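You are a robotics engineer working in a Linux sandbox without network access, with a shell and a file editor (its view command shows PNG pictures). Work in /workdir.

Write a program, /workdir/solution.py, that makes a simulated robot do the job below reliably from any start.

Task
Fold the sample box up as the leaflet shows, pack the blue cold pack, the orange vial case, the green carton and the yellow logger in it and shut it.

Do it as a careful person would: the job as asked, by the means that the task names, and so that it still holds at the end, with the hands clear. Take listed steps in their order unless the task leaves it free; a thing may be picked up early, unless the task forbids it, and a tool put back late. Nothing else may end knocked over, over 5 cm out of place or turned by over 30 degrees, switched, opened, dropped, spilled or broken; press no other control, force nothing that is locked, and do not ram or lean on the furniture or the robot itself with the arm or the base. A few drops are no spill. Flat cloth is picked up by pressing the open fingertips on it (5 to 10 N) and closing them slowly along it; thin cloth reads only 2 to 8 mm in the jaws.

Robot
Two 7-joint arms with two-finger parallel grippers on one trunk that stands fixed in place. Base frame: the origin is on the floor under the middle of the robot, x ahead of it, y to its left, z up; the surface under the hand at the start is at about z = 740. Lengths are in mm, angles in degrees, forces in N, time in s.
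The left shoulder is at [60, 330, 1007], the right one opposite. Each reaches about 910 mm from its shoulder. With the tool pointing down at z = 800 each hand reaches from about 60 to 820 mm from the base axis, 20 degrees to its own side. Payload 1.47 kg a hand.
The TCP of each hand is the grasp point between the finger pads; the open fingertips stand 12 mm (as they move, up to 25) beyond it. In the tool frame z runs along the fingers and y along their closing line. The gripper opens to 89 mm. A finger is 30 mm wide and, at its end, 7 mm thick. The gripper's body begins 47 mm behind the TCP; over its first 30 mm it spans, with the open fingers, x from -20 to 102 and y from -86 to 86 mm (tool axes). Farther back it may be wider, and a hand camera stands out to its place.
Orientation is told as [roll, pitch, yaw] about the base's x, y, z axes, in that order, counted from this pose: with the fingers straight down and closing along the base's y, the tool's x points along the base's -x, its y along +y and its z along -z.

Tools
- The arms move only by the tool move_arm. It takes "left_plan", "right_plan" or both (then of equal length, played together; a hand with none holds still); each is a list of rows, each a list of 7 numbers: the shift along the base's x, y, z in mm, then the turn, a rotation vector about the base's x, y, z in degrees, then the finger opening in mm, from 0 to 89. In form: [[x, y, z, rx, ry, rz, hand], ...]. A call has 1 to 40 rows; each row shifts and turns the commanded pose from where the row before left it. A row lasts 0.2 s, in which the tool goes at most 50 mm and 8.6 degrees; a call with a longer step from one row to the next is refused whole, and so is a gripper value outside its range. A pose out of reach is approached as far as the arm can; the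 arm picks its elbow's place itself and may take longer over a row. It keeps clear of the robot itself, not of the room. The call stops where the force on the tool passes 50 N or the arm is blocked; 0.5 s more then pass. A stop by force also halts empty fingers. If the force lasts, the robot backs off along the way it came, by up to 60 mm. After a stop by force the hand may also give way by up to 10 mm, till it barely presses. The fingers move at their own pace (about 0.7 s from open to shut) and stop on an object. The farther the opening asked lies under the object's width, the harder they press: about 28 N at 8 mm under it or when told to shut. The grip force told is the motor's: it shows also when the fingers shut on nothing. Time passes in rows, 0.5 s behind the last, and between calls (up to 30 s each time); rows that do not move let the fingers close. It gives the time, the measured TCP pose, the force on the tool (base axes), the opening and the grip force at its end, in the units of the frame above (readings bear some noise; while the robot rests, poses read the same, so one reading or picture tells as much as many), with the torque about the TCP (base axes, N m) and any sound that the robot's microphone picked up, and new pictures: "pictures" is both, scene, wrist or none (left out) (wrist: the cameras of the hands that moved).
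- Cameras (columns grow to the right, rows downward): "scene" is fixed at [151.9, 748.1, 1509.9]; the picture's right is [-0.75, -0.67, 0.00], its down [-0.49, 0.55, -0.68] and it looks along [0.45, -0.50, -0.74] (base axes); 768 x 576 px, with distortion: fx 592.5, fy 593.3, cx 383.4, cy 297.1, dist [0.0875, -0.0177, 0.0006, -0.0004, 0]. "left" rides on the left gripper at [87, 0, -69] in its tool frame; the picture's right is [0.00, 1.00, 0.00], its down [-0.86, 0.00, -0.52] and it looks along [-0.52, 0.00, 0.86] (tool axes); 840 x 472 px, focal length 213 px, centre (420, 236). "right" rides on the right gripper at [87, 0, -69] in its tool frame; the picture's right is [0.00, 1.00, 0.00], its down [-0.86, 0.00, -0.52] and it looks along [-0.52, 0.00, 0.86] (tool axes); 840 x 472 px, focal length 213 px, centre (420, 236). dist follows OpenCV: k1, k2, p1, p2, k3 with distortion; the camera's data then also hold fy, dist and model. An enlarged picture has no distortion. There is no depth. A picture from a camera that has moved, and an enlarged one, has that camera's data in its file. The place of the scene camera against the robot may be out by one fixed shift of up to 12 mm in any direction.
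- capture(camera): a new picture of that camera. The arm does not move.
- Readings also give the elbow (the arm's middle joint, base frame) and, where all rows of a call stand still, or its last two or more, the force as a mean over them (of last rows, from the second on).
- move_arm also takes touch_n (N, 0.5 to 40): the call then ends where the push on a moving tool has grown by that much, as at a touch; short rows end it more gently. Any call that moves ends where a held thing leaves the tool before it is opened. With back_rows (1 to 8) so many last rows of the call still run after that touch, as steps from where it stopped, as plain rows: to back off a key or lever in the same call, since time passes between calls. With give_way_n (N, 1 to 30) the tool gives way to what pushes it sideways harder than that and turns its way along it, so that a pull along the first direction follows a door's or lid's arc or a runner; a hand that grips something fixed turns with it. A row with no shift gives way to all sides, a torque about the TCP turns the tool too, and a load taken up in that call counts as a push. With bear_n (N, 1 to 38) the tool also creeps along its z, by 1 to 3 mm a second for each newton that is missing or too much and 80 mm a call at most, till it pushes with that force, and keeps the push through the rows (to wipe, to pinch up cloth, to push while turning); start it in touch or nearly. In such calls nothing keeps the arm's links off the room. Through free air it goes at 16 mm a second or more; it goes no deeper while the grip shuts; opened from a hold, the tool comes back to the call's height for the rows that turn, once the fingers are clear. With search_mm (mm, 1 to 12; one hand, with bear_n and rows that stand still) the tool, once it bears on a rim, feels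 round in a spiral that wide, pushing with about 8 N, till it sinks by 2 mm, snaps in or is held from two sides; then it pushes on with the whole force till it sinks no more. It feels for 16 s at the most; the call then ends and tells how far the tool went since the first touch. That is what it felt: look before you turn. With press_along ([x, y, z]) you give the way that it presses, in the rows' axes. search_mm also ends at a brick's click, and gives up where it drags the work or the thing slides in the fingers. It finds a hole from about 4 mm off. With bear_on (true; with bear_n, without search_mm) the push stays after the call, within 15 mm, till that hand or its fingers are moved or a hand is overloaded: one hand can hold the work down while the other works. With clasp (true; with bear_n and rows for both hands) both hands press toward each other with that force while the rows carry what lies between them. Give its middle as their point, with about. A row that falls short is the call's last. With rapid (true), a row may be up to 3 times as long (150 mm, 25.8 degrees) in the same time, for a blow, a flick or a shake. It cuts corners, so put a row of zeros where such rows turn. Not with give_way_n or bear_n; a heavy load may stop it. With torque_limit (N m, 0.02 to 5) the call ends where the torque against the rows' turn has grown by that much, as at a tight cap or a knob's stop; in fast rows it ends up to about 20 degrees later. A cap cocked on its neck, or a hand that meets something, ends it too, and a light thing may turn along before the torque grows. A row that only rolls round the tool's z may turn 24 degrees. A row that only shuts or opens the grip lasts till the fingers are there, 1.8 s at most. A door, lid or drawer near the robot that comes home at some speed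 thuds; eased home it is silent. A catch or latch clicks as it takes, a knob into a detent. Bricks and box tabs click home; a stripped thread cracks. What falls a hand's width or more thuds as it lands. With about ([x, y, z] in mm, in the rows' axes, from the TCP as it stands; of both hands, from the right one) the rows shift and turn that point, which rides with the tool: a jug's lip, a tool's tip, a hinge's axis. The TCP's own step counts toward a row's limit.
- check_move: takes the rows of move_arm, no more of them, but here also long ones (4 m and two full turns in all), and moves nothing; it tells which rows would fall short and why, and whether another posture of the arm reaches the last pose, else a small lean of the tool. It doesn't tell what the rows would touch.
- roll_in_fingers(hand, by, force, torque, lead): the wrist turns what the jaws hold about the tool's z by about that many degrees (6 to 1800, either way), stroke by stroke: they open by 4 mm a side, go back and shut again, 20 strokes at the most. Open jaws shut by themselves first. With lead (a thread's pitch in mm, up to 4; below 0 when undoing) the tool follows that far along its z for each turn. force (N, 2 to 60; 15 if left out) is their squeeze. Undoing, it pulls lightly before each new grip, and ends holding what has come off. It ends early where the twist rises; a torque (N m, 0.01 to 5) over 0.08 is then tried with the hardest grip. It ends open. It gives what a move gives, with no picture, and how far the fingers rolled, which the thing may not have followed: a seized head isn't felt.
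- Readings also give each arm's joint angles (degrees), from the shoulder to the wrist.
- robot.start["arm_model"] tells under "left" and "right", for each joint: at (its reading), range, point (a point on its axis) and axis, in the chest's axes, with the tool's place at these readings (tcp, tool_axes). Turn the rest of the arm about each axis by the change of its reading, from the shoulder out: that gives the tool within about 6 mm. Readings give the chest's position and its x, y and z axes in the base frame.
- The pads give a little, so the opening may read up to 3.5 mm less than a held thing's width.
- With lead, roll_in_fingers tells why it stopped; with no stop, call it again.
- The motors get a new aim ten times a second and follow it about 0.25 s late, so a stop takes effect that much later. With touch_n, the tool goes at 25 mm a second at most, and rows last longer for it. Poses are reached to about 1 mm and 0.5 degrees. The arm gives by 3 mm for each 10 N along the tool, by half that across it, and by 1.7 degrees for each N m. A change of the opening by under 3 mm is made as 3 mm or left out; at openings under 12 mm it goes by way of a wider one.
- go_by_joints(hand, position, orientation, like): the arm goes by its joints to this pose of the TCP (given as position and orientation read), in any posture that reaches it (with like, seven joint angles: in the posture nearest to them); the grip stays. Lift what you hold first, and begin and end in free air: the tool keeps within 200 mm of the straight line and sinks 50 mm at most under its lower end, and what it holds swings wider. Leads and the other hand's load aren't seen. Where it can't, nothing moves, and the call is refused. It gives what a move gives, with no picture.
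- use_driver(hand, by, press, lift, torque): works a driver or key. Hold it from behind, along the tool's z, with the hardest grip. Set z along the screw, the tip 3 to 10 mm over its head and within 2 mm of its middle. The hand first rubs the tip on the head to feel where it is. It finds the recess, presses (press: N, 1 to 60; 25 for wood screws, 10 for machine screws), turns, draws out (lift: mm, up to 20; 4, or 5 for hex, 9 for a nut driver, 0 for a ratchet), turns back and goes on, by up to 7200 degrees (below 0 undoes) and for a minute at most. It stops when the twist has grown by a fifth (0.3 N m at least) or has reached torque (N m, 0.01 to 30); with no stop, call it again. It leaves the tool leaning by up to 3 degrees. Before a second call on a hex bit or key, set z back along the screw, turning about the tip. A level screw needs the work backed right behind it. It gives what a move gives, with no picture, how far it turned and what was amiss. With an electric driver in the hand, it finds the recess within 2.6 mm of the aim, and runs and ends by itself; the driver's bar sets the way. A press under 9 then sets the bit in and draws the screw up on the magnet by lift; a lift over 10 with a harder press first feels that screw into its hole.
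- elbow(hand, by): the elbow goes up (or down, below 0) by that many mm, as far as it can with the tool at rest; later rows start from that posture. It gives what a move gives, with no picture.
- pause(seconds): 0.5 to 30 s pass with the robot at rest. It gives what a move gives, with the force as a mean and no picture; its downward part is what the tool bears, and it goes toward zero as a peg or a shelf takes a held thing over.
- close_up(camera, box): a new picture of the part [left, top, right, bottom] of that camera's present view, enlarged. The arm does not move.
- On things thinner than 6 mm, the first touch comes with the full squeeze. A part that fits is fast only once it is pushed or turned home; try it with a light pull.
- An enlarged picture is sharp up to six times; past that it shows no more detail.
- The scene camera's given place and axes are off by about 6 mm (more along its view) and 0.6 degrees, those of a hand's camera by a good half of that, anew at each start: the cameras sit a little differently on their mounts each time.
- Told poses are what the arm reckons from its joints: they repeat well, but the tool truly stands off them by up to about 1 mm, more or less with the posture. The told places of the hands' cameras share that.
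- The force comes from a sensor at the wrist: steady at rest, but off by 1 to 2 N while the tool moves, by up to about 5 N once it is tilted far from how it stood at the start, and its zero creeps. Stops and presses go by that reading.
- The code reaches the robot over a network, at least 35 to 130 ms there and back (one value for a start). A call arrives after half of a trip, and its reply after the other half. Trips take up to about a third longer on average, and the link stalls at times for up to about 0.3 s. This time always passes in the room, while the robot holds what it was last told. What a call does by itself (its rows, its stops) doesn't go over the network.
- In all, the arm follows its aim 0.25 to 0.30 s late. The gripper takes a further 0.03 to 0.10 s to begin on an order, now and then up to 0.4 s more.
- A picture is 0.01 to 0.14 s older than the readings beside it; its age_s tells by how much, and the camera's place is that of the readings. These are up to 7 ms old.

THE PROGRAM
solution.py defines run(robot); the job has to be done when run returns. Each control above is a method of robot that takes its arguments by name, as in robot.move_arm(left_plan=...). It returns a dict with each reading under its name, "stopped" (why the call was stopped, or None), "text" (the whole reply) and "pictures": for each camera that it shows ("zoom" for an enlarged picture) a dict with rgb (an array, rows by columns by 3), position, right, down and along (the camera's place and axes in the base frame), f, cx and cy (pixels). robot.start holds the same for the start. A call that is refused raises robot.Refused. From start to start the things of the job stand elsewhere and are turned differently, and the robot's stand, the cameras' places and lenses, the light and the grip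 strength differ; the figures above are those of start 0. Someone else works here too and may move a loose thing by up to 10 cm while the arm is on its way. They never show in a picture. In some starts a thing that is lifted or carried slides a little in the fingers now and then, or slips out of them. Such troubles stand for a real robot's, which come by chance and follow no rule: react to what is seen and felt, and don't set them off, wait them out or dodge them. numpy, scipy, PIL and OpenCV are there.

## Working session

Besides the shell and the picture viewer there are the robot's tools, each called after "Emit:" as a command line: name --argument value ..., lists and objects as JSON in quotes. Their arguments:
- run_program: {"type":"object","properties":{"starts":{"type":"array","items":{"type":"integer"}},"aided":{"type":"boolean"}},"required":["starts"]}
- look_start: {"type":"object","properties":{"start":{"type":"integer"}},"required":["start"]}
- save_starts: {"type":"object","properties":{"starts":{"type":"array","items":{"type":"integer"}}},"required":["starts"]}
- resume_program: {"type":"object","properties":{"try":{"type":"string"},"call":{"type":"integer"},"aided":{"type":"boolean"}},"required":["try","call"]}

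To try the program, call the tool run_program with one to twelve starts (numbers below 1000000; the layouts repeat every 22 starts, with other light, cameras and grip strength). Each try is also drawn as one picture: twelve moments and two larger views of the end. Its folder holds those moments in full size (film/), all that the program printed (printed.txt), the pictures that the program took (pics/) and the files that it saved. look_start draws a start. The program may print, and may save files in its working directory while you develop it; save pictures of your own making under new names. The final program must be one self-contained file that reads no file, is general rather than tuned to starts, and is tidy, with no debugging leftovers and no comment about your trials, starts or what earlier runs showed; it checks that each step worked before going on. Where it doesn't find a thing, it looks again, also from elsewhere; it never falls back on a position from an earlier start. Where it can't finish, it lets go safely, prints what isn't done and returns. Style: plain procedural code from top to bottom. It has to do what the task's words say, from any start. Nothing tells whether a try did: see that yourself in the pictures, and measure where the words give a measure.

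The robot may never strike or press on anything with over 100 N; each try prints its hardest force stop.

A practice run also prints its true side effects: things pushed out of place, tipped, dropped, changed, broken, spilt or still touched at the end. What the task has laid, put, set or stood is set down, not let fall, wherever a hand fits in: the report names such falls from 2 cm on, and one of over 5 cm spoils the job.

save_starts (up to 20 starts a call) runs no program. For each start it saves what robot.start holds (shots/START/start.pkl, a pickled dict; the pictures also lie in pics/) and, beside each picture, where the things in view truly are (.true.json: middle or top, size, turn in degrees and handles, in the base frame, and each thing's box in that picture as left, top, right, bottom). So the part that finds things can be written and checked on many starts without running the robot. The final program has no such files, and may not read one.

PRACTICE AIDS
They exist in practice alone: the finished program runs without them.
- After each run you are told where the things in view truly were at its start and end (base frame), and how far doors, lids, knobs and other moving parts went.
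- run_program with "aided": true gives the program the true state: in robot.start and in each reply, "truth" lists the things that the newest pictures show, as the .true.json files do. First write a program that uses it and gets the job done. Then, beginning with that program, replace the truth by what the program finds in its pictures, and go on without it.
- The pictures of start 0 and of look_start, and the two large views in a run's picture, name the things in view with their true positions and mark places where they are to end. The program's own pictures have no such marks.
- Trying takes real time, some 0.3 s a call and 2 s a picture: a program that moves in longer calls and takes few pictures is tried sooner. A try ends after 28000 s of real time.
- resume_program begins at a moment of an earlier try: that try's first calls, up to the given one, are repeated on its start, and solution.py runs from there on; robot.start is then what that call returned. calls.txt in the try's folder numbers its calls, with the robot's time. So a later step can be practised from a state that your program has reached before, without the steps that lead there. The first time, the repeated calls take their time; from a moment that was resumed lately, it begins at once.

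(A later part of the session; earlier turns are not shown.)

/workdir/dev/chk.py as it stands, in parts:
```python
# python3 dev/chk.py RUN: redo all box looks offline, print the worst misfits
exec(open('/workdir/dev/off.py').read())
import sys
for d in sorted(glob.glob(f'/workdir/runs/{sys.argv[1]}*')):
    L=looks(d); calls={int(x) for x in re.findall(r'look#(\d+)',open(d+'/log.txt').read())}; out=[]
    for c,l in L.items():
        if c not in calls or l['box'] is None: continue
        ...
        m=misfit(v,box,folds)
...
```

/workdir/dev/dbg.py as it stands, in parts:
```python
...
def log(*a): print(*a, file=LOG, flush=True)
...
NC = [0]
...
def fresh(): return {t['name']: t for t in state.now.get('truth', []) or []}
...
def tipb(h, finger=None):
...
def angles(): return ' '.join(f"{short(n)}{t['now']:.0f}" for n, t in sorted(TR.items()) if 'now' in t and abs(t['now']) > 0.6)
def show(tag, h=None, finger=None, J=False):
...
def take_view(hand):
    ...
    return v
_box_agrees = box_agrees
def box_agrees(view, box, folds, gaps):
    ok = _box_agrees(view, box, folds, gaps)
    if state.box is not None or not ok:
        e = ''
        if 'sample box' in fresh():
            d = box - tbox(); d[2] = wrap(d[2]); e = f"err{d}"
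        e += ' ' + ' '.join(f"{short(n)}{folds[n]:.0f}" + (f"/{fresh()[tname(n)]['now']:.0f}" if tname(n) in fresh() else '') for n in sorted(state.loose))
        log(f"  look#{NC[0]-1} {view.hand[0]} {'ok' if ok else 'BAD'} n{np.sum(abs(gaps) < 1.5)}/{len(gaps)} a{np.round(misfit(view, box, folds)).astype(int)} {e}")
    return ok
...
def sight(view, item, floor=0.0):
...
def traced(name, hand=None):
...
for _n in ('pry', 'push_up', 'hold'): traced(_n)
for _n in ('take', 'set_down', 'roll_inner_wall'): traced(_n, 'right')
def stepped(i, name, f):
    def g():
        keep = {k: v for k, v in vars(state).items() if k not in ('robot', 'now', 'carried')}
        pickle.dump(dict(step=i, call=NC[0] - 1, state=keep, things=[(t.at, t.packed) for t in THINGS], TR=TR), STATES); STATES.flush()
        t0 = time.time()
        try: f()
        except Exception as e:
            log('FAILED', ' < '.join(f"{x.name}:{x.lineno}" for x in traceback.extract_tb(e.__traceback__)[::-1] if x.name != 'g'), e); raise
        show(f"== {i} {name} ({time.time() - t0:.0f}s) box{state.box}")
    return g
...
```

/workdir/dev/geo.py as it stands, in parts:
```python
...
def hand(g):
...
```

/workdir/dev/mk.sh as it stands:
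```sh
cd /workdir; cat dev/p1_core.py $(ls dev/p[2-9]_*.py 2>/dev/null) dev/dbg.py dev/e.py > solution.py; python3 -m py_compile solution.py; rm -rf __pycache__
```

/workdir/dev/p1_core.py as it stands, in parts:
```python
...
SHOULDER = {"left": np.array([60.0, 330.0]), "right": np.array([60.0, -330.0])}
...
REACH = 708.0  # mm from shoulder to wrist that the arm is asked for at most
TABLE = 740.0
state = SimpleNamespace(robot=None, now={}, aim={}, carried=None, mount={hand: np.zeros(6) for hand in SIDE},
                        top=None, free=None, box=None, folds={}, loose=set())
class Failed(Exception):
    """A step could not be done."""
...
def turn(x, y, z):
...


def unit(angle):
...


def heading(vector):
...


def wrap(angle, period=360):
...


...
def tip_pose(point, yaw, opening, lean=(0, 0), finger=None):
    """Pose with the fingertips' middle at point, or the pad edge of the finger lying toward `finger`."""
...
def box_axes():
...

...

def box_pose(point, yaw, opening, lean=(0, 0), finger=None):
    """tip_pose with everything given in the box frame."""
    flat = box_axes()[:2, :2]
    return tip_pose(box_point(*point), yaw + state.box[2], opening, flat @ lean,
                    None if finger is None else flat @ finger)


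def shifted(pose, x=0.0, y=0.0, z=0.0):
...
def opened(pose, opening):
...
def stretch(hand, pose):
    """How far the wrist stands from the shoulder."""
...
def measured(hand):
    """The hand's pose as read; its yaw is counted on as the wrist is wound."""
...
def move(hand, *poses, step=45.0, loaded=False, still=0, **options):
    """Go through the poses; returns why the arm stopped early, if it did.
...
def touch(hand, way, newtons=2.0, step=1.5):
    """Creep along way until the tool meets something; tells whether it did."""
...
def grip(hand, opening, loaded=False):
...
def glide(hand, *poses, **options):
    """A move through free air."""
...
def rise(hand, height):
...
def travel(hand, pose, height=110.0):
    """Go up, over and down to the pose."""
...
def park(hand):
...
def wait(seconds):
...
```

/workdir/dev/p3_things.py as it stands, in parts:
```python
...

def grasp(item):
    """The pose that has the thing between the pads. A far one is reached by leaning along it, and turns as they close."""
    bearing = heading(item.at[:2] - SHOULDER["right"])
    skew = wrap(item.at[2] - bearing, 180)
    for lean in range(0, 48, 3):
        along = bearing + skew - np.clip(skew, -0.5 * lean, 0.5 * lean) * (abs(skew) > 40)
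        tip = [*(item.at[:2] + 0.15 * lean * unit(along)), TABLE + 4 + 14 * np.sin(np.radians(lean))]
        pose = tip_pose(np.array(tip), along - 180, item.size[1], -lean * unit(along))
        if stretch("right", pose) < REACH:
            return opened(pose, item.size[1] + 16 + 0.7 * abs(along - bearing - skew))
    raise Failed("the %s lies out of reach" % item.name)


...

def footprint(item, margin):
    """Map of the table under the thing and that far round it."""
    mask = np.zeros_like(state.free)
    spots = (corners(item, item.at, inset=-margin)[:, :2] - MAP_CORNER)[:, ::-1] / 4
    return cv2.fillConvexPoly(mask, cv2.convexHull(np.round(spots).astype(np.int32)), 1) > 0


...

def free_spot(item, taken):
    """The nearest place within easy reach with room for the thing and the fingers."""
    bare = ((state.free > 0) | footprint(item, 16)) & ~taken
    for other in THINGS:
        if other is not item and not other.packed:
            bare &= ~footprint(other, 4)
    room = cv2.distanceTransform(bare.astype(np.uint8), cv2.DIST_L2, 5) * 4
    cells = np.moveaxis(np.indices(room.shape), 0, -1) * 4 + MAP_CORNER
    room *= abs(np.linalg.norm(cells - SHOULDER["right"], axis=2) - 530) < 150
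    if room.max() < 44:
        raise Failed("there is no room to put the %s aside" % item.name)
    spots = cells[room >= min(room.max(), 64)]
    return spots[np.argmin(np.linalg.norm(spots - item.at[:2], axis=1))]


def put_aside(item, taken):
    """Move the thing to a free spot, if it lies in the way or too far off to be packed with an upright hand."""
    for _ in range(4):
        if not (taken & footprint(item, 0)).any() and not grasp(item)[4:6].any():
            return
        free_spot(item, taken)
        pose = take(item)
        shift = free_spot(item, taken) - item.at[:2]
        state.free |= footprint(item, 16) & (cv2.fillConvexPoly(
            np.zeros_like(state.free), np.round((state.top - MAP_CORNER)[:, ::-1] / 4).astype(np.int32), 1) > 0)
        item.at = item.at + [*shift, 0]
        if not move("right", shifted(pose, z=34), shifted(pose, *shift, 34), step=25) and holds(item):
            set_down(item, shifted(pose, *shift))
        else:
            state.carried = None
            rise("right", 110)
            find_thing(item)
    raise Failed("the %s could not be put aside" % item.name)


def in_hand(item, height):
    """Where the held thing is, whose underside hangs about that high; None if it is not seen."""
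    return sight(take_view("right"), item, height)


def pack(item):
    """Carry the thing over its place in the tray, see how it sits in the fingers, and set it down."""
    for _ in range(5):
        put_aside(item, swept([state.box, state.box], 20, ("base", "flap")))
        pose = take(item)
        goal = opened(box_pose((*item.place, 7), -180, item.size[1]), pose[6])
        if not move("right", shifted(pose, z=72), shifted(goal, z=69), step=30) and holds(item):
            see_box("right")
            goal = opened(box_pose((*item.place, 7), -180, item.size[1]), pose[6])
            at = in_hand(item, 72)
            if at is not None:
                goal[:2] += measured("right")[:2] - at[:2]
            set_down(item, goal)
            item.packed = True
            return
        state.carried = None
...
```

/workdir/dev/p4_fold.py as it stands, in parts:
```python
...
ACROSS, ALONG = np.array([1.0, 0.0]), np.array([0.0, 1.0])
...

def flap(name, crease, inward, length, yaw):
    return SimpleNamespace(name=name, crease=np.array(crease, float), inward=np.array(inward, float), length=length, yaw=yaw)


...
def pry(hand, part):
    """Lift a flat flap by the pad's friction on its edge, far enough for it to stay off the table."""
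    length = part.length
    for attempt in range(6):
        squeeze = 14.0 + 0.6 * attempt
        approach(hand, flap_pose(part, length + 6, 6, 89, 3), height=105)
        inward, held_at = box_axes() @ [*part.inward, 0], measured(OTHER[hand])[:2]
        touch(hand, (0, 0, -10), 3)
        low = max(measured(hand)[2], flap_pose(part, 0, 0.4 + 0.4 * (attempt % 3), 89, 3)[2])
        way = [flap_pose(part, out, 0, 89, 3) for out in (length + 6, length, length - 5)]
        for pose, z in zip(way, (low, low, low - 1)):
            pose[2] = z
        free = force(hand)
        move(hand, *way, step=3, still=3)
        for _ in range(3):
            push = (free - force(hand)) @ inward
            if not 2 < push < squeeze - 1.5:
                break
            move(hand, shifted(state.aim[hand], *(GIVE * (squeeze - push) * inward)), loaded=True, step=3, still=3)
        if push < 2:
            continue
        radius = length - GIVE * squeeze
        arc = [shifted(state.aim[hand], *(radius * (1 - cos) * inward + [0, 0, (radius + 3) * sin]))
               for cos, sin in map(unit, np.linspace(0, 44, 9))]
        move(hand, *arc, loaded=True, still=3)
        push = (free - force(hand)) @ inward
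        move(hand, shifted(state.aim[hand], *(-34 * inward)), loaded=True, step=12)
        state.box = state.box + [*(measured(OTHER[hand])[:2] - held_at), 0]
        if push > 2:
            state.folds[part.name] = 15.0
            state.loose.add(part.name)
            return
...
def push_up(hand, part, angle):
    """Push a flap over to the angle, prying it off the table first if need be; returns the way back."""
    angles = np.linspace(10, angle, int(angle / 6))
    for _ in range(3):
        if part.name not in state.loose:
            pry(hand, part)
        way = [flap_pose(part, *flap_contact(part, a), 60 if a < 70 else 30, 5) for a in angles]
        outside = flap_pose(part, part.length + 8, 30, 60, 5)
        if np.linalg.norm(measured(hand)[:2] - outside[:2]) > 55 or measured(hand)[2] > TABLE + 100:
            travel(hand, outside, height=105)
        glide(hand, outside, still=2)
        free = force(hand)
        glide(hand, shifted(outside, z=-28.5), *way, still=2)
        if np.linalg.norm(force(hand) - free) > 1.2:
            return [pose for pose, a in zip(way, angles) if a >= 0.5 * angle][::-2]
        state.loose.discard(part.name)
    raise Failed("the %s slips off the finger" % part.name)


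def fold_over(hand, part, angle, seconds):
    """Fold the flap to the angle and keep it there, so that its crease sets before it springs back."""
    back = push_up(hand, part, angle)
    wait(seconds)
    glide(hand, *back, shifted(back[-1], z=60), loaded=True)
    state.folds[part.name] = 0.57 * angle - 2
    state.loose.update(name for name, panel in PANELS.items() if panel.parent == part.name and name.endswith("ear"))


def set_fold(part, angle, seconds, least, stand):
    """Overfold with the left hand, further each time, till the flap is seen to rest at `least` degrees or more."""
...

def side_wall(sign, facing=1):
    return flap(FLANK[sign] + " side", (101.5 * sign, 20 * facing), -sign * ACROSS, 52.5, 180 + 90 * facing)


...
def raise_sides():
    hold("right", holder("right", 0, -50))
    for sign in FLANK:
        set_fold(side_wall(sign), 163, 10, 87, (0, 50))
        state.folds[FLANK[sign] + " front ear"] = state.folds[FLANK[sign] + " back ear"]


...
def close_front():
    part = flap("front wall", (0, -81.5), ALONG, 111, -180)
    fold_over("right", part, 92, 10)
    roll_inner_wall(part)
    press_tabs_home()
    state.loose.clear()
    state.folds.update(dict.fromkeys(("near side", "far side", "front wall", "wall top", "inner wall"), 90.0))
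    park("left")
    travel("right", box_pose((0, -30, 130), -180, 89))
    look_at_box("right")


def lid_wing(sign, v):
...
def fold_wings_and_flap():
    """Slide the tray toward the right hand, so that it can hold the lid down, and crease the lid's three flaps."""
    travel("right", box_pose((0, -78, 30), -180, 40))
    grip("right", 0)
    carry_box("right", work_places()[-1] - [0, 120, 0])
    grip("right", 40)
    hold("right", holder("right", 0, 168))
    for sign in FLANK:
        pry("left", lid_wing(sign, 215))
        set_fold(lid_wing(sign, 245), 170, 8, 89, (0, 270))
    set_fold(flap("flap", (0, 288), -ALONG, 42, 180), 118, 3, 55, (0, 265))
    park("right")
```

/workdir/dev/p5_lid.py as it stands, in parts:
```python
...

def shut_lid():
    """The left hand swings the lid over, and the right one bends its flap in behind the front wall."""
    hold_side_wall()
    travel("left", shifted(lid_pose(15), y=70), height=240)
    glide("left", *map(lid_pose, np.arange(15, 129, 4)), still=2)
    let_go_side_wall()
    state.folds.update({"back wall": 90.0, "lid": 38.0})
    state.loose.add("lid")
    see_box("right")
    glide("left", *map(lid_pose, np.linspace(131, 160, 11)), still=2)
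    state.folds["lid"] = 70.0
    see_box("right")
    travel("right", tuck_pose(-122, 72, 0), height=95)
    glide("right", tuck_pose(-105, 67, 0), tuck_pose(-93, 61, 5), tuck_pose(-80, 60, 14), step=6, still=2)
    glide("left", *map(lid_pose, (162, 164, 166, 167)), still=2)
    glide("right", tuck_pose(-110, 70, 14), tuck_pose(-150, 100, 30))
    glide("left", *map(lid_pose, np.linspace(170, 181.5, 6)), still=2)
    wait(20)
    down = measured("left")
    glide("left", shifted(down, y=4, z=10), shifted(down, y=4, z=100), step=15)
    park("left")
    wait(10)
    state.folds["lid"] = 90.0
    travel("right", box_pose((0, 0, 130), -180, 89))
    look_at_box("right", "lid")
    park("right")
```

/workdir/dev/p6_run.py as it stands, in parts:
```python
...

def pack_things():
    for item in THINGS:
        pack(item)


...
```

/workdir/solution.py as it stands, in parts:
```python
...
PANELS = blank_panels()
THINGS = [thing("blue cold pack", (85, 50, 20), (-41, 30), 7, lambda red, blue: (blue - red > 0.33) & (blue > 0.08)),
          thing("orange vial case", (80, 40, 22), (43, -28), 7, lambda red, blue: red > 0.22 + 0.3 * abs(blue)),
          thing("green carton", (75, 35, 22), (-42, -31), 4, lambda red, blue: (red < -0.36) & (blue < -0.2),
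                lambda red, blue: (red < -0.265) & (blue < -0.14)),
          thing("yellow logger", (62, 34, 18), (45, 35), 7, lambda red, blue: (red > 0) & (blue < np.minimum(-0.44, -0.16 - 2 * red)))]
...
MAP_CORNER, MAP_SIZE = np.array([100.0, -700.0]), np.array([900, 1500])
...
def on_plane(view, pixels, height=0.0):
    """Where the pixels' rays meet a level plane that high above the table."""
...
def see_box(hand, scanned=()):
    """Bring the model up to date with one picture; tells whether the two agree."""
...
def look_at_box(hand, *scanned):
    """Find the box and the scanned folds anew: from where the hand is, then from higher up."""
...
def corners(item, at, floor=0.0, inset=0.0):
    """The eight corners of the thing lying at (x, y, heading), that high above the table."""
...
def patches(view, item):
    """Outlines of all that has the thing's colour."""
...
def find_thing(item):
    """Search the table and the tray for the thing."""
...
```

```bash
cd /workdir && python3 - <<'EOF'
p='dev/p3_things.py'; s=open(p).read()
a=s.index('def grasp'); b=s.index('def footprint')
s=s[:a]+'''def floor_under(item):
    """The tray's floor stands above the table by the thickness of the card."""
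    return 3.0 * np.all(abs(in_box(item.at)) < [100, 80])


def grasp(item):
    """The pose that has the thing between the pads. A far one is reached by leaning along it, and turns as they close."""
    bearing = heading(item.at[:2] - SHOULDER["right"])
    skew = wrap(item.at[2] - bearing, 180)
    for lean in range(0, 48, 3):
        along = bearing + skew - np.clip(skew, -0.5 * lean, 0.5 * lean) * (abs(skew) > 40)
        tip = [*(item.at[:2] + 0.15 * lean * unit(along)), TABLE + floor_under(item) + 4 + 14 * np.sin(np.radians(lean))]
        pose = tip_pose(np.array(tip), along - 180, item.size[1], -lean * unit(along))
        if stretch("right", pose) < REACH:
            return opened(pose, item.size[1] + 13 + 0.7 * abs(along - bearing - skew))
    raise Failed("the %s lies out of reach" % item.name)


def locate(item):
    """Look at the thing from just above, following it if it lies elsewhere by now."""
    for attempt in range(7):
        was = item.at
        travel("right", opened(shifted(grasp(item), *(min(attempt, 2) * 20 * unit(137 * attempt)), 78 + 6 * attempt), 89))
        item.at = sight(take_view("right"), item, floor_under(item))
        if item.at is None:
            find_thing(item)
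        elif np.linalg.norm(item.at[:2] - was[:2]) < 25 and abs(wrap(item.at[2] - was[2], 180)) < 20:
            return
    raise Failed("the %s could not be made out" % item.name)


def holds(item):
    """Tells whether the thing is between the fingers; if not, the hand is taken clear."""
    held = abs(state.now["right_grip_width"] - item.size[1] + 1) < 5 and state.now["right_finger_force"] > 1.5
    state.carried = item if held else None
    if not held:
        grip("right", item.size[1] + 13)
        rise("right", 110)
    return held


def take(item):
    """Close the fingers on the thing; tells whether they have it."""
    pose = grasp(item)
    grip("right", pose[6])
    glide("right", shifted(pose, z=36))
    if not move("right", pose, step=5, touch_n=4):
        grip("right", item.size[1] - item.squeeze)
    return holds(item)


def carry(item, goal):
    """Take the held thing to the goal's height and then across to it; tells whether it is still held."""
    for _ in range(3):
        here = measured("right")
        stopped = move("right", shifted(here, z=max(0, goal[2] - here[2])), opened(goal, here[6]), step=30)
        if not holds(item):
            return False
        if not stopped:
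            return True
    raise Failed("the way of the %s is blocked" % item.name)


def set_down(item, pose):
    """Lower the thing to about the pose, till it is felt to stand, and let it go; tells whether it was held till then."""
    if not carry(item, shifted(pose, z=30)):
        return False
    touch("right", (0, 0, -36), 4, step=3)
    if not holds(item):
        return False
    state.carried = None
    grip("right", item.size[1] + 7)
    rise("right", 110)
    return True


'''+s[b:]
a=s.index('def put_aside')
s=s[:a]+'''def put_aside(item, taken):
    """Move the thing to a free spot, if it lies in the way or too far off to be packed with an upright hand."""
    def awkward():
        return (taken & footprint(item, 0)).any() or grasp(item)[4:6].any()

    for _ in range(6):
        if awkward():
            locate(item)
        if not awkward():
            return
        shift = free_spot(item, taken) - item.at[:2]
        goal = shifted(grasp(item), *shift)
        if take(item) and carry(item, shifted(goal, z=34)) and set_down(item, goal):
            state.free |= footprint(item, 16) & area_map(state.top)
            item.at = item.at + [*shift, 0]
    raise Failed("the %s could not be put aside" % item.name)


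def slide_in_fingers(item, height):
    """How far the thing, held that high over the tray, has slid toward the hand's camera, as its near end shows."""
    view = take_view("right")
    ends = [in_box(on_plane(view, outline[:, 0], height))[:, 0].max()
            for outline in patches(view, item) if cv2.contourArea(outline) > 2500]
    return np.clip(min(ends) + 1 - item.size[0] / 2 - in_box(measured("right"))[0], -15, 15) if ends else 0.0


def lies_well(item):
    """In its place, and clear of where the lid's wings and flap come down."""
    return np.linalg.norm(in_box(item.at) - item.place) < 9 and np.all(abs(in_box(corners(item, item.at)) - [0, 2]) < [88, 64])


def pack(item):
    """Set the thing down in its place in the tray, anew if it slips or is seen to lie badly."""
    def place(slid=0.0):
        return box_pose((item.place[0] - slid, item.place[1], 7), -180, item.size[1])

    for _ in range(7):
        locate(item)
        if item.packed and lies_well(item):
            return
        item.packed = False
        if grasp(item)[4:6].any() and not floor_under(item):
            put_aside(item, swept([state.box, state.box], 20, ("base", "flap")))
        elif take(item) and carry(item, shifted(place(), z=69)):
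            see_box("right")
            goal = place(slide_in_fingers(item, 72))
            item.packed = carry(item, shifted(goal, z=69)) and set_down(item, goal)
            item.at = np.array([*goal[:2], state.box[2]])
    raise Failed("the %s could not be packed" % item.name)
'''
a=s.index('def footprint'); b=s.index('def free_spot')
s=s[:a]+'''def area_map(points):
    """Map of the table within the hull of the points."""
    spots = np.round((points[:, :2] - MAP_CORNER)[:, ::-1] / 4).astype(np.int32)
    return cv2.fillConvexPoly(np.zeros_like(state.free), cv2.convexHull(spots), 1) > 0


def footprint(item, margin):
    return area_map(corners(item, item.at, inset=-margin))


def swept(places, margin, names=tuple(PANELS)):
    """Map of the table that these panels of the flat blank cover on its way through the places, and that far round them."""
    outline = np.vstack([PANELS[name].outline for name in names])
    covered = np.any([area_map(outline @ turn(0, 0, yaw).T + [x, y, 0])
                      for was, now in zip(places, places[1:]) for x, y, yaw in np.linspace(was, now, 16)], axis=0)
    return cv2.distanceTransform((~covered).astype(np.uint8), cv2.DIST_L2, 5) * 4 <= margin


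'''+s[b:]
open(p,'w').write(s)

p='dev/p1_core.py'; s=open(p).read()
s=s.replace('''def box_pose(''','''def in_box(points):
    """(u, v) of points given in the base frame."""
    return (points[..., :2] - state.box[:2]) @ box_axes()[:2, :2]


def box_pose(''')
open(p,'w').write(s)

p='dev/p6_run.py'; s=open(p).read()
s=s.replace('''def pack_things():
    for item in THINGS:
''','''def pack_things():
    """Pack the things, then see that the later ones have not shifted the earlier."""
    for item in THINGS + THINGS[:-1]:
''')
open(p,'w').write(s)

p='dev/p4_fold.py'; s=open(p).read()
s=s.replace('''def flap(name, crease, inward, length, yaw):
    return SimpleNamespace(name=name, crease=np.array(crease, float), inward=np.array(inward, float), length=length, yaw=yaw)
''','''def flap(name, crease, inward, length, yaw, spring=1.5, most=173):
    """A panel to be folded: it pushes back on the finger with `spring` N at least, and can go over by `most` degrees."""
    return SimpleNamespace(name=name, crease=np.array(crease, float), inward=np.array(inward, float), length=length, yaw=yaw,
                           spring=spring, most=most)
''')
s=s.replace("squeeze = 14.0 + 0.6 * attempt","squeeze = 15.0 + 0.6 * attempt")
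s=s.replace("0.4 + 0.4 * (attempt % 3)","0.7 + 0.4 * ((attempt + 1) % 3 - 1)")
s=s.replace("map(unit, np.linspace(0, 44, 9))","map(unit, 44 * np.linspace(0, 1, 11) ** 1.5)")
s=s.replace('''        if part.name not in state.loose:
            pry(hand, part)''','''        if state.folds[part.name] < 8:
            pry(hand, part)''')
s=s.replace('''- free) > 1.2:''','''- free) >= part.spring:''').replace('''        state.loose.discard(part.name)
    raise Failed("the %s slips''','''        state.folds[part.name] = 0.0
    raise Failed("the %s slips''')
a=s.index('def fold_over'); b=s.index('def side_wall')
s=s[:a]+'''def set_fold(hand, part, angle, seconds, least, stand):
    """Fold the flap to the angle and keep it there, so that its crease sets before it springs back.

    That is done again, further and longer, till the flap is seen from `stand` to rest at `least` degrees or more.
    """
    riders = [name for name, panel in PANELS.items() if panel.parent == part.name]
    for _ in range(4):
        back = push_up(hand, part, angle)
        wait(seconds)
        glide(hand, *back, shifted(back[-1], z=60), loaded=True)
        state.folds[part.name] = 0.57 * angle - 2
        state.loose.update(riders)
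        travel(hand, box_pose(stand, part.yaw, 89))
        look_at_box(hand, part.name, *riders)
        if state.folds[part.name] >= least:
            return
        angle, seconds = min(part.most, angle + 2 + 1.5 * (least - state.folds[part.name])), min(30, 1.5 * seconds)
    raise Failed("the %s keeps springing back" % part.name)


'''+s[b:]
s=s.replace('set_fold(side_wall(sign), 163, 10, 87, (0, 50))','set_fold("left", side_wall(sign), 163, 10, 87, (0, 50, 110))')
s=s.replace('''ALONG, 111, -180)
    fold_over("right", part, 92, 10)
''','''ALONG, 111, -180, spring=0, most=92)
    set_fold("right", part, 92, 10, 26, (0, -100, 140))
''')
s=s.replace('set_fold(lid_wing(sign, 245), 170, 8, 89, (0, 270))','set_fold("left", lid_wing(sign, 245), 170, 8, 89, (0, 270, 110))')
s=s.replace('set_fold(flap("flap", (0, 288), -ALONG, 42, 180), 118, 3, 55, (0, 265))','set_fold("left", flap("flap", (0, 288), -ALONG, 42, 180), 120, 3, 50, (0, 265, 110))')
open(p,'w').write(s)

p='dev/p5_lid.py'; s=open(p).read()
s=s.replace('''def shut_lid():
    """The left hand swings''','''def swing_lid_shut():
    """The left hand swings''')
a=s.index('''    wait(10)
    state.folds["lid"] = 90.0''')
s=s[:a]+'''

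def shut_lid():
    """Shut the lid, and see after a while that it has stayed down."""
    for _ in range(3):
        swing_lid_shut()
        wait(10)
        state.folds.update({"back wall": 90.0, "lid": 90.0})
        travel("right", box_pose((30, 0, 130), -180, 89), height=130)
        if see_box("right", ["lid"]) or see_box("right", ["back wall", "lid"]):
            if state.folds["back wall"] + state.folds["lid"] > 174:
                park("right")
                return
    raise Failed("the lid keeps springing open")
'''
open(p,'w').write(s)

p='dev/dbg.py'; s=open(p).read()
s=s.replace("""    if state.box is not None or not ok:
""","""    if state.box is not None and not (not ok and LASTBAD[0] == NC[0]):
        if not ok: LASTBAD[0] = NC[0]
""").replace("_box_agrees = box_agrees","_box_agrees = box_agrees; LASTBAD = [0]")
s=s.replace("for _n in ('take', 'set_down', 'roll_inner_wall'): traced(_n, 'right')","""for _n in ('roll_inner_wall',): traced(_n, 'right')
_holds = holds
def holds(item):
    w, f = state.now['right_grip_width'], state.now['right_finger_force']; t = tipb('right')
    ok = _holds(item)
    if not ok: log(f"  LOST {item.name[0]} #{NC[0]-1} in {sys._getframe(1).f_code.co_name} w{w:.1f} f{f:.1f} tip{t}")
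    return ok
_slide = slide_in_fingers
def slide_in_fingers(item, height):
    r = _slide(item, height); t = fresh().get(item.name)
    log(f"  slid {item.name[0]} {r:.1f}", t and f"true{t['centre'][0] - measured('right')[0]:.1f} z{t['foot_top_z'][0] - 740:.0f} tilt{t['tilt']}")
    return r
_well = lies_well
def lies_well(item):
    ok = _well(item)
    log(f"  {'well' if ok else 'ASKEW'} {item.name[0]} off{in_box(item.at) - item.place} yaw{wrap(item.at[2] - state.box[2], 180):.1f}")
    return ok""")
s=s.replace("""show(f"== {i} {name} ({time.time() - t0:.0f}s) box{state.box}")""","""log(f"#{NC[0]-1} t{state.now['t']:.0f} == {i} box{state.box}", angles() if i in (3, 6, 7, 9) else '')""")
open(p,'w').write(s)
EOF
sh dev/mk.sh; sed -n '/def shut_lid/,$p' dev/p5_lid.py; grep -n "fold_over" solution.py
```

```text
def shut_lid():
    """Shut the lid, and see after a while that it has stayed down."""
    for _ in range(3):
        swing_lid_shut()
        wait(10)
        state.folds.update({"back wall": 90.0, "lid": 90.0})
        travel("right", box_pose((30, 0, 130), -180, 89), height=130)
        if see_box("right", ["lid"]) or see_box("right", ["back wall", "lid"]):
            if state.folds["back wall"] + state.folds["lid"] > 174:
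                park("right")
                return
    raise Failed("the lid keeps springing open")
```

```bash
cd /workdir && sed -i 's/travel("right", box_pose((30, 0, 130), -180, 89), height=130)/travel("right", box_pose((40, -130, 110), -180, 89))/' dev/p5_lid.py && sh dev/mk.sh
```

```text
(no output)
```

Emit:
run_program --starts '[25,26,28,30,32,34]' --aided true

```text
start 25: the program ran to its end; ended at 704 s after 347 calls; force stops 0; side effects: none; picture: runs/053_start25/film.png
truly, at the start (base frame, mm): sample box middle [503.0, 209.0, 741.0], turned 8.0 degrees; blue cold pack middle [540.0, -72.0, 750.0], turned -56.0 degrees; sample box inside top [503.0, 210.0, 743.0], turned 8.0 degrees; orange vial case middle [736.0, -145.0, 751.0], turned 52.0 degrees; green carton middle [419.0, -120.0, 751.0], turned 38.0 degrees; yellow logger middle [466.0, -248.0, 749.0], turned 24.0 degrees; sample box left side middle [376.0, 190.0, 741.0], turned to 0.0 degrees (shut 90.0, open 0.0); sample box left back ear middle [360.0, 296.0, 741.0], turned to 0.0 degrees (shut 90.0, open 0.0); sample box left front ear middle [392.0, 84.0, 741.0], turned to -0.0 degrees (shut 90.0, open 0.0); sample box back wall middle [487.0, 316.0, 741.0], turned to -0.0 degrees (shut 90.0, open 0.0); sample box front wall middle [519.0, 102.0, 741.0], turned to -0.0 degrees (shut 90.0, open 0.0); sample box wall top middle [523.0, 72.0, 741.0], turned to -0.0 degrees (shut 90.0, open 0.0); sample box inner wall middle [527.0, 43.0, 741.0], turned to -0.0 degrees (shut 90.0, open 0.0); sample box left lid wing middle [355.0, 404.0, 741.0], turned to 0.0 degrees (shut 90.0, open 0.0); sample box right side middle [630.0, 228.0, 741.0], turned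 to 0.0 degrees (shut 90.0, open 0.0); sample box lid middle [472.0, 418.0, 741.0], turned to 0.0 degrees (shut 90.0, open 0.0)
truly, at the end (base frame, mm): sample box middle [523.0, 101.0, 741.0], turned -1.0 degrees; sample box inside top [523.0, 103.0, 743.0], turned -1.0 degrees; orange vial case middle [567.0, 73.0, 754.0], turned -1.0 degrees; yellow logger middle [570.0, 136.0, 752.0], turned 89.0 degrees; sample box wall top middle [522.0, 22.0, 795.0], turned to 88.1 degrees (shut 90.0, open 0.0); sample box front wall middle [521.0, 19.0, 768.0], turned to 89.5 degrees (shut 90.0, open 0.0); sample box inner wall middle [522.0, 26.0, 769.0], turned to 91.2 degrees (shut 90.0, open 0.0); sample box lid flap middle [522.0, 31.0, 766.0], turned to 85.4 degrees (shut 90.0, open 0.0); sample box right front ear middle [594.0, 21.0, 768.0], turned to 89.6 degrees (shut 90.0, open 0.0); sample box lid middle [524.0, 108.0, 792.0], turned to 94.4 degrees (shut 90.0, open 0.0); sample box left side middle [422.0, 103.0, 768.0], turned to 90.2 degrees (shut 90.0, open 0.0); sample box left lid wing middle [430.0, 108.0, 771.0], turned to 100.2 degrees (shut 90.0, open 0.0); sample box right lid wing middle [619.0, 103.0, 771.0], turned to 95.2 degrees (shut 90.0, open 0.0); sample box right side middle [625.0, 99.0, 768.0], turned to 89.7 degrees (shut 90.0, open 0.0); sample box left back ear middle [453.0, 181.0, 768.0], turned to 89.8 degrees (shut 90.0, open 0.0); sample box back wall middle [525.0, 184.0, 768.0], turned to 87.8 degrees (shut 90.0, open 0.0)
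truly, parts that move: sample box left side turns from 90 (shut) to 0 (open) degrees: 0 at the start, 0 to 157.6 on the way, 90.2 at the end; sample box left back ear turns from 90 (shut) to 0 (open) degrees: 0 at the start, -67.7 to 158.6 on the way, 89.8 at the end; sample box left front ear turns from 90 (shut) to 0 (open) degrees: -0 at the start, -67.7 to 158.9 on the way, 89.6 at the end; sample box back wall turns from 90 (shut) to 0 (open) degrees: -0 at the start, -0.3 to 90.5 on the way, 87.8 at the end; sample box front wall turns from 90 (shut) to 0 (open) degrees: -0 at the start, -0 to 90.5 on the way, 89.5 at the end; sample box wall top turns from 90 (shut) to 0 (open) degrees: -0 at the start, -0 to 98.3 on the way, 88.1 at the end; sample box inner wall turns from 90 (shut) to 0 (open) degrees: -0 at the start, -1.6 to 108.6 on the way, 91.2 at the end; sample box left lid wing turns from 90 (shut) to 0 (open) degrees: 0 at the start, 0 to 168.1 on the way, 100.2 at the end
The box is folded, packed and shut.

start 26: the program ran to its end; ended at 765 s after 374 calls; force stops 0; side effects: none; picture: runs/053_start26/film.png
truly, at the start (base frame, mm): sample box middle [542.0, 142.0, 741.0], turned -6.0 degrees; blue cold pack middle [798.0, -49.0, 750.0], turned 144.0 degrees; sample box inside top [542.0, 144.0, 743.0], turned -6.0 degrees; orange vial case middle [607.0, -125.0, 751.0], turned -82.0 degrees; green carton middle [440.0, -171.0, 751.0], turned 140.0 degrees; yellow logger middle [495.0, -304.0, 749.0], turned -1.0 degrees; sample box back wall middle [552.0, 250.0, 741.0], turned to -0.0 degrees (shut 90.0, open 0.0); sample box left back ear middle [425.0, 261.0, 741.0], turned to 0.0 degrees (shut 90.0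, open 0.0); sample box left side middle [414.0, 154.0, 741.0], turned to 0.0 degrees (shut 90.0, open 0.0); sample box lid middle [562.0, 352.0, 741.0], turned to 0.0 degrees (shut 90.0, open 0.0); sample box left lid wing middle [445.0, 367.0, 741.0], turned to 0.0 degrees (shut 90.0, open 0.0); sample box front wall middle [531.0, 34.0, 741.0], turned to -0.0 degrees (shut 90.0, open 0.0); sample box left front ear middle [404.0, 47.0, 741.0], turned to -0.0 degrees (shut 90.0, open 0.0); sample box right back ear middle [679.0, 237.0, 741.0], turned to 0.0 degrees (shut 90.0, open 0.0); sample box right side middle [669.0, 130.0, 741.0], turned to 0.0 degrees (shut 90.0, open 0.0); sample box inner wall middle [525.0, -25.0, 741.0], turned to -0.0 degrees (shut 90.0, open 0.0)
truly, at the end (base frame, mm): sample box middle [526.0, 104.0, 741.0], turned -1.0 degrees; blue cold pack middle [490.0, 137.0, 753.0], turned 179.0 degrees; sample box inside top [526.0, 106.0, 743.0], turned -1.0 degrees; green carton middle [481.0, 75.0, 754.0], turned 179.0 degrees; sample box wall top middle [524.0, 26.0, 795.0], turned to 88.8 degrees (shut 90.0, open 0.0); sample box front wall middle [524.0, 23.0, 768.0], turned to 89.5 degrees (shut 90.0, open 0.0); sample box inner wall middle [524.0, 30.0, 769.0], turned to 90.4 degrees (shut 90.0, open 0.0); sample box lid flap middle [524.0, 34.0, 768.0], turned to 85.9 degrees (shut 90.0, open 0.0); sample box right front ear middle [596.0, 24.0, 768.0], turned to 89.6 degrees (shut 90.0, open 0.0); sample box lid middle [526.0, 111.0, 792.0], turned to 93.9 degrees (shut 90.0, open 0.0); sample box left lid wing middle [432.0, 111.0, 772.0], turned to 98.8 degrees (shut 90.0, open 0.0); sample box left side middle [424.0,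 107.0, 768.0], turned to 89.8 degrees (shut 90.0, open 0.0); sample box right lid wing middle [621.0, 107.0, 772.0], turned to 95.0 degrees (shut 90.0, open 0.0); sample box right side middle [627.0, 102.0, 768.0], turned to 89.6 degrees (shut 90.0, open 0.0); sample box left back ear middle [455.0, 184.0, 768.0], turned to 89.5 degrees (shut 90.0, open 0.0); sample box back wall middle [527.0, 187.0, 768.0], turned to 87.8 degrees (shut 90.0, open 0.0)
truly, parts that move: sample box back wall turns from 90 (shut) to 0 (open) degrees: -0 at the start, -0.4 to 90.5 on the way, 87.8 at the end; sample box left back ear turns from 90 (shut) to 0 (open) degrees: 0 at the start, -62.6 to 158.6 on the way, 89.5 at the end; sample box left side turns from 90 (shut) to 0 (open) degrees: 0 at the start, 0 to 156 on the way, 89.8 at the end; sample box lid turns from 90 (shut) to 0 (open) degrees: 0 at the start, -0.4 to 93.9 on the way, 93.9 at the end; sample box left lid wing turns from 90 (shut) to 0 (open) degrees: 0 at the start, 0 to 166.1 on the way, 98.8 at the end; sample box front wall turns from 90 (shut) to 0 (open) degrees: -0 at the start, -0.1 to 90.6 on the way, 89.5 at the end; sample box left front ear turns from 90 (shut) to 0 (open) degrees: -0 at the start, -62.6 to 159.7 on the way, 89.6 at the end; sample box right back ear turns from 90 (shut) to 0 (open) degrees: 0 at the start, -23.7 to 158.4 on the way, 89.7 at the end
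The box is folded, packed and shut.

start 28: the program ran to its end; ended at 708 s after 353 calls; force stops 0; side effects: none; picture: runs/053_start28/film.png
truly, at the start (base frame, mm): sample box middle [602.0, 100.0, 741.0], turned -9.0 degrees; blue cold pack middle [828.0, -143.0, 750.0], turned 28.0 degrees; sample box inside top [602.0, 102.0, 743.0], turned -9.0 degrees; orange vial case middle [685.0, -290.0, 751.0], turned -59.0 degrees; green carton middle [605.0, -155.0, 751.0], turned -139.0 degrees; yellow logger middle [840.0, -252.0, 749.0], turned 118.0 degrees; sample box left side middle [475.0, 119.0, 741.0], turned to 0.0 degrees (shut 90.0, open 0.0); sample box left back ear middle [491.0, 226.0, 741.0], turned to 0.0 degrees (shut 90.0, open 0.0); sample box left front ear middle [459.0, 13.0, 741.0], turned to -0.0 degrees (shut 90.0, open 0.0); sample box back wall middle [618.0, 207.0, 741.0], turned to -0.0 degrees (shut 90.0, open 0.0); sample box front wall middle [585.0, -7.0, 741.0], turned to -0.0 degrees (shut 90.0, open 0.0); sample box left lid wing middle [518.0, 330.0, 741.0], turned to 0.0 degrees (shut 90.0, open 0.0); sample box wall top middle [581.0, -37.0, 741.0], turned to -0.0 degrees (shut 90.0, open 0.0); sample box inner wall middle [576.0, -66.0, 741.0], turned to -0.0 degrees (shut 90.0, open 0.0); sample box lid middle [634.0, 309.0, 741.0], turned to 0.0 degrees (shut 90.0, open 0.0); sample box right side middle [728.0, 80.0, 741.0], turned to 0.0 degrees (shut 90.0, open 0.0)
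truly, at the end (base frame, mm): sample box middle [551.0, 82.0, 741.0], turned -1.0 degrees; blue cold pack middle [514.0, 114.0, 753.0], turned -1.0 degrees; sample box inside top [551.0, 83.0, 743.0], turned -1.0 degrees; orange vial case middle [594.0, 54.0, 754.0], turned -1.0 degrees; yellow logger middle [596.0, 118.0, 752.0], turned 89.0 degrees; sample box wall top middle [550.0, 3.0, 795.0], turned to 88.2 degrees (shut 90.0, open 0.0); sample box front wall middle [550.0, 0.0, 768.0], turned to 89.5 degrees (shut 90.0, open 0.0); sample box inner wall middle [550.0, 7.0, 769.0], turned to 91.0 degrees (shut 90.0, open 0.0); sample box lid flap middle [550.0, 11.0, 768.0], turned to 86.4 degrees (shut 90.0, open 0.0); sample box right front ear middle [623.0, 2.0, 768.0], turned to 89.6 degrees (shut 90.0, open 0.0); sample box lid middle [551.0, 88.0, 792.0], turned to 93.4 degrees (shut 90.0, open 0.0); sample box left lid wing middle [457.0, 87.0, 772.0], turned to 98.8 degrees (shut 90.0, open 0.0); sample box left side middle [450.0, 83.0, 768.0], turned to 90.0 degrees (shut 90.0, open 0.0); sample box right lid wing middle [647.0, 84.0, 772.0], turned to 94.7 degrees (shut 90.0, open 0.0); sample box right side middle [653.0, 80.0, 768.0], turned to 89.5 degrees (shut 90.0, open 0.0); sample box left back ear middle [480.0, 161.0, 768.0], turned to 89.5 degrees (shut 90.0, open 0.0)
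truly, parts that move: sample box left side turns from 90 (shut) to 0 (open) degrees: 0 at the start, 0 to 153.4 on the way, 90 at the end; sample box left back ear turns from 90 (shut) to 0 (open) degrees: 0 at the start, -54.1 to 159.4 on the way, 89.5 at the end; sample box left front ear turns from 90 (shut) to 0 (open) degrees: -0 at the start, -54.1 to 159.8 on the way, 89.6 at the end; sample box back wall turns from 90 (shut) to 0 (open) degrees: -0 at the start, -0.6 to 90.5 on the way, 88.1 at the end; sample box front wall turns from 90 (shut) to 0 (open) degrees: -0 at the start, -0 to 90.6 on the way, 89.5 at the end; sample box left lid wing turns from 90 (shut) to 0 (open) degrees: 0 at the start, -0.7 to 166.2 on the way, 98.8 at the end; sample box wall top turns from 90 (shut) to 0 (open) degrees: -0 at the start, -0 to 98.1 on the way, 88.2 at the end; sample box inner wall turns from 90 (shut) to 0 (open) degrees: -0 at the start, -1.6 to 108.8 on the way, 91 at the end
The box is folded, packed and shut.

start 30: the program ran to its end; ended at 245 s after 108 calls; force stops 0; side effects: none; picture: runs/053_start30/film.png
truly, at the start (base frame, mm): sample box middle [478.0, 212.0, 741.0], turned 36.0 degrees; blue cold pack middle [482.0, -88.0, 750.0], turned 39.0 degrees; sample box inside top [477.0, 214.0, 743.0], turned 36.0 degrees; orange vial case middle [522.0, -257.0, 751.0], turned -25.0 degrees; green carton middle [400.0, -224.0, 751.0], turned 0.0 degrees; yellow logger middle [579.0, -121.0, 749.0], turned -95.0 degrees; sample box left side middle [375.0, 137.0, 741.0], turned to 0.0 degrees (shut 90.0, open 0.0); sample box front wall middle [542.0, 125.0, 741.0], turned to -0.0 degrees (shut 90.0, open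 0.0); sample box left front ear middle [438.0, 50.0, 741.0], turned to -0.0 degrees (shut 90.0, open 0.0); sample box back wall middle [415.0, 300.0, 741.0], turned to -0.0 degrees (shut 90.0, open 0.0); sample box left back ear middle [311.0, 224.0, 741.0], turned to 0.0 degrees (shut 90.0, open 0.0); sample box wall top middle [560.0, 101.0, 741.0], turned to -0.0 degrees (shut 90.0, open 0.0); sample box inner wall middle [577.0, 77.0, 741.0], turned to -0.0 degrees (shut 90.0, open 0.0); sample box right side middle [582.0, 288.0, 741.0], turned to 0.0 degrees (shut 90.0, open 0.0); sample box right front ear middle [645.0, 201.0, 741.0], turned to -0.0 degrees (shut 90.0, open 0.0); sample box right back ear middle [519.0, 375.0, 741.0], turned to 0.0 degrees (shut 90.0, open 0.0)
truly, at the end (base frame, mm): sample box middle [545.0, 231.0, 742.0], turned 1.0 degrees; blue cold pack middle [482.0, -88.0, 750.0], turned 39.0 degrees; sample box inside top [544.0, 232.0, 743.0], turned 1.0 degrees; orange vial case middle [522.0, -257.0, 751.0], turned -25.0 degrees; green carton middle [400.0, -224.0, 751.0], turned 0.0 degrees; yellow logger middle [579.0, -121.0, 749.0], turned -95.0 degrees; sample box right back ear middle [617.0, 309.0, 769.0], turned to 90.6 degrees (shut 90.0, open 0.0); sample box back wall middle [543.0, 339.0, 741.0], turned to -0.0 degrees (shut 90.0, open 0.0); sample box right side middle [647.0, 232.0, 768.0], turned to 88.4 degrees (shut 90.0, open 0.0); sample box left side middle [445.0, 230.0, 768.0], turned to 93.7 degrees (shut 90.0, open 0.0); sample box left back ear middle [415.0, 312.0, 770.0], turned to -81.3 degrees (shut 90.0, open 0.0); sample box right front ear middle [663.0, 129.0, 768.0], turned to -32.3 degrees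 (shut 90.0, open 0.0); sample box lid middle [542.0, 442.0, 741.0], turned to 0.0 degrees (shut 90.0, open 0.0); sample box front wall middle [546.0, 122.0, 742.0], turned to 0.1 degrees (shut 90.0, open 0.0); sample box left front ear middle [427.0, 128.0, 769.0], turned to -38.6 degrees (shut 90.0, open 0.0); sample box right lid wing middle [660.0, 446.0, 742.0], turned to 0.3 degrees (shut 90.0, open 0.0)
truly, parts that move: sample box left side turns from 90 (shut) to 0 (open) degrees: 0 at the start, 0 to 157.9 on the way, 93.7 at the end; sample box front wall turns from 90 (shut) to 0 (open) degrees: -0 at the start, -0 to 0.1 on the way, 0.1 at the end; sample box left front ear turns from 90 (shut) to 0 (open) degrees: -0 at the start, -68.9 to -0 on the way, -38.6 at the end; sample box back wall turns from 90 (shut) to 0 (open) degrees: -0 at the start, -0.1 to -0 on the way, -0 at the end; sample box left back ear turns from 90 (shut) to 0 (open) degrees: 0 at the start, -140 to 0 on the way, -81.3 at the end; sample box wall top turns from 90 (shut) to 0 (open) degrees: -0 at the start, -0 to -0 on the way, -0 at the end; sample box inner wall turns from 90 (shut) to 0 (open) degrees: -0 at the start, -0 to -0 on the way, -0 at the end; sample box right side turns from 90 (shut) to 0 (open) degrees: 0 at the start, 0 to 156 on the way, 88.4 at the end
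Stopped: the box does not look as it should by now. Not done: fold the ears in; fold the front wall over; fold the lid's wings and flap; raise the back wall; pack the things; shut the lid.

start 32: the program ran to its end; ended at 740 s after 372 calls; force stops 0; side effects: none; picture: runs/053_start32/film.png
truly, at the start (base frame, mm): sample box middle [598.0, 76.0, 741.0], turned -5.0 degrees; blue cold pack middle [768.0, -186.0, 750.0], turned 35.0 degrees; sample box inside top [598.0, 77.0, 743.0], turned -5.0 degrees; orange vial case middle [507.0, -241.0, 751.0], turned 26.0 degrees; green carton middle [631.0, -201.0, 751.0], turned 147.0 degrees; yellow logger middle [538.0, -358.0, 749.0], turned -131.0 degrees; sample box left side middle [471.0, 86.0, 741.0], turned to 0.0 degrees (shut 90.0, open 0.0); sample box left front ear middle [462.0, -21.0, 741.0], turned to -0.0 degrees (shut 90.0, open 0.0); sample box left back ear middle [479.0, 193.0, 741.0], turned to 0.0 degrees (shut 90.0, open 0.0); sample box left lid wing middle [499.0, 299.0, 741.0], turned to 0.0 degrees (shut 90.0, open 0.0); sample box front wall middle [589.0, -32.0, 741.0], turned to -0.0 degrees (shut 90.0, open 0.0); sample box back wall middle [607.0, 183.0, 741.0], turned to -0.0 degrees (shut 90.0, open 0.0); sample box wall top middle [587.0, -62.0, 741.0], turned to -0.0 degrees (shut 90.0, open 0.0); sample box inner wall middle [585.0, -91.0, 741.0], turned to -0.0 degrees (shut 90.0, open 0.0)
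truly, at the end (base frame, mm): sample box middle [526.0, 104.0, 741.0], turned 0.0 degrees; blue cold pack middle [489.0, 137.0, 753.0], turned 0.0 degrees; sample box inside top [526.0, 106.0, 743.0], turned 0.0 degrees; green carton middle [487.0, 74.0, 754.0], turned -179.0 degrees; yellow logger middle [571.0, 143.0, 752.0], turned -90.0 degrees; sample box wall top middle [526.0, 25.0, 795.0], turned to 89.5 degrees (shut 90.0, open 0.0); sample box front wall middle [526.0, 22.0, 768.0], turned to 89.5 degrees (shut 90.0, open 0.0); sample box inner wall middle [526.0, 29.0, 769.0], turned to 89.7 degrees (shut 90.0, open 0.0); sample box lid flap middle [526.0, 33.0, 771.0], turned to 87.9 degrees (shut 90.0, open 0.0); sample box right front ear middle [599.0, 26.0, 768.0], turned to 89.6 degrees (shut 90.0, open 0.0); sample box lid middle [526.0, 110.0, 794.0], turned to 92.1 degrees (shut 90.0, open 0.0); sample box left lid wing middle [432.0, 106.0, 773.0], turned to 98.2 degrees (shut 90.0, open 0.0); sample box left side middle [424.0, 103.0, 768.0], turned to 89.9 degrees (shut 90.0, open 0.0); sample box right lid wing middle [621.0, 108.0, 773.0], turned to 95.0 degrees (shut 90.0, open 0.0); sample box right side middle [627.0, 105.0, 768.0], turned to 89.3 degrees (shut 90.0, open 0.0); sample box left back ear middle [453.0, 181.0, 768.0], turned to 91.6 degrees (shut 90.0, open 0.0)
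truly, parts that move: sample box left side turns from 90 (shut) to 0 (open) degrees: 0 at the start, 0 to 156.3 on the way, 89.9 at the end; sample box left front ear turns from 90 (shut) to 0 (open) degrees: -0 at the start, -63.6 to 159.3 on the way, 89.6 at the end; sample box left back ear turns from 90 (shut) to 0 (open) degrees: 0 at the start, -63.6 to 158.6 on the way, 91.6 at the end; sample box left lid wing turns from 90 (shut) to 0 (open) degrees: 0 at the start, 0 to 165 on the way, 98.2 at the end; sample box front wall turns from 90 (shut) to 0 (open) degrees: -0 at the start, -0 to 90.6 on the way, 89.5 at the end; sample box back wall turns from 90 (shut) to 0 (open) degrees: -0 at the start, -0.8 to 90.5 on the way, 88.5 at the end; sample box wall top turns from 90 (shut) to 0 (open) degrees: -0 at the start, -0 to 98.4 on the way, 89.5 at the end; sample box inner wall turns from 90 (shut) to 0 (open) degrees: -0 at the start, -1.6 to 109.1 on the way, 89.7 at the end
The box is folded, packed and shut.

start 34: the program ran to its end; ended at 687 s after 334 calls; force stops 0; side effects: none; picture: runs/053_start34/film.png
truly, at the start (base frame, mm): sample box middle [644.0, 158.0, 741.0], turned 12.0 degrees; blue cold pack middle [471.0, -207.0, 750.0], turned 90.0 degrees; sample box inside top [644.0, 160.0, 743.0], turned 12.0 degrees; orange vial case middle [582.0, -134.0, 751.0], turned 67.0 degrees; green carton middle [674.0, -107.0, 751.0], turned -29.0 degrees; yellow logger middle [719.0, -210.0, 749.0], turned 161.0 degrees; sample box left side middle [519.0, 131.0, 741.0], turned to 0.0 degrees (shut 90.0, open 0.0); sample box left back ear middle [497.0, 236.0, 741.0], turned to 0.0 degrees (shut 90.0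, open 0.0); sample box left front ear middle [542.0, 26.0, 741.0], turned to -0.0 degrees (shut 90.0, open 0.0); sample box inner wall middle [679.0, -6.0, 741.0], turned to -0.0 degrees (shut 90.0, open 0.0); sample box left lid wing middle [485.0, 343.0, 741.0], turned to 0.0 degrees (shut 90.0, open 0.0); sample box wall top middle [673.0, 23.0, 741.0], turned to -0.0 degrees (shut 90.0, open 0.0); sample box back wall middle [622.0, 264.0, 741.0], turned to -0.0 degrees (shut 90.0, open 0.0); sample box front wall middle [667.0, 52.0, 741.0], turned to -0.0 degrees (shut 90.0, open 0.0)
truly, at the end (base frame, mm): sample box middle [524.0, 100.0, 741.0], turned 0.0 degrees; sample box inside top [524.0, 102.0, 743.0], turned 0.0 degrees; green carton middle [485.0, 70.0, 754.0], turned 1.0 degrees; yellow logger middle [568.0, 137.0, 752.0], turned 91.0 degrees; sample box wall top middle [524.0, 21.0, 794.0], turned to 91.5 degrees (shut 90.0, open 0.0); sample box front wall middle [524.0, 18.0, 768.0], turned to 89.5 degrees (shut 90.0, open 0.0); sample box inner wall middle [524.0, 25.0, 768.0], turned to 87.7 degrees (shut 90.0, open 0.0); sample box lid flap middle [524.0, 30.0, 767.0], turned to 85.5 degrees (shut 90.0, open 0.0); sample box right front ear middle [596.0, 22.0, 768.0], turned to 89.6 degrees (shut 90.0, open 0.0); sample box lid middle [524.0, 107.0, 792.0], turned to 94.2 degrees (shut 90.0, open 0.0); sample box left side middle [422.0, 99.0, 768.0], turned to 89.9 degrees (shut 90.0, open 0.0); sample box left lid wing middle [430.0, 104.0, 772.0], turned to 100.3 degrees (shut 90.0, open 0.0); sample box right lid wing middle [619.0, 105.0, 771.0], turned to 95.2 degrees (shut 90.0, open 0.0); sample box right side middle [625.0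, 101.0, 768.0], turned to 90.0 degrees (shut 90.0, open 0.0); sample box left back ear middle [451.0, 178.0, 768.0], turned to 89.5 degrees (shut 90.0, open 0.0); sample box back wall middle [523.0, 183.0, 768.0], turned to 87.8 degrees (shut 90.0, open 0.0)
truly, parts that move: sample box left side turns from 90 (shut) to 0 (open) degrees: 0 at the start, 0 to 157 on the way, 89.9 at the end; sample box left back ear turns from 90 (shut) to 0 (open) degrees: 0 at the start, -65.9 to 158.6 on the way, 89.5 at the end; sample box left front ear turns from 90 (shut) to 0 (open) degrees: -0 at the start, -66 to 158.9 on the way, 89.6 at the end; sample box inner wall turns from 90 (shut) to 0 (open) degrees: -0 at the start, -1.5 to 109 on the way, 87.7 at the end; sample box left lid wing turns from 90 (shut) to 0 (open) degrees: 0 at the start, -0.3 to 168.5 on the way, 100.3 at the end; sample box wall top turns from 90 (shut) to 0 (open) degrees: -0 at the start, -0 to 98.3 on the way, 91.5 at the end; sample box back wall turns from 90 (shut) to 0 (open) degrees: -0 at the start, -0.5 to 90.5 on the way, 87.8 at the end; sample box front wall turns from 90 (shut) to 0 (open) degrees: -0 at the start, -0 to 90.5 on the way, 89.5 at the end
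The box is folded, packed and shut.
```

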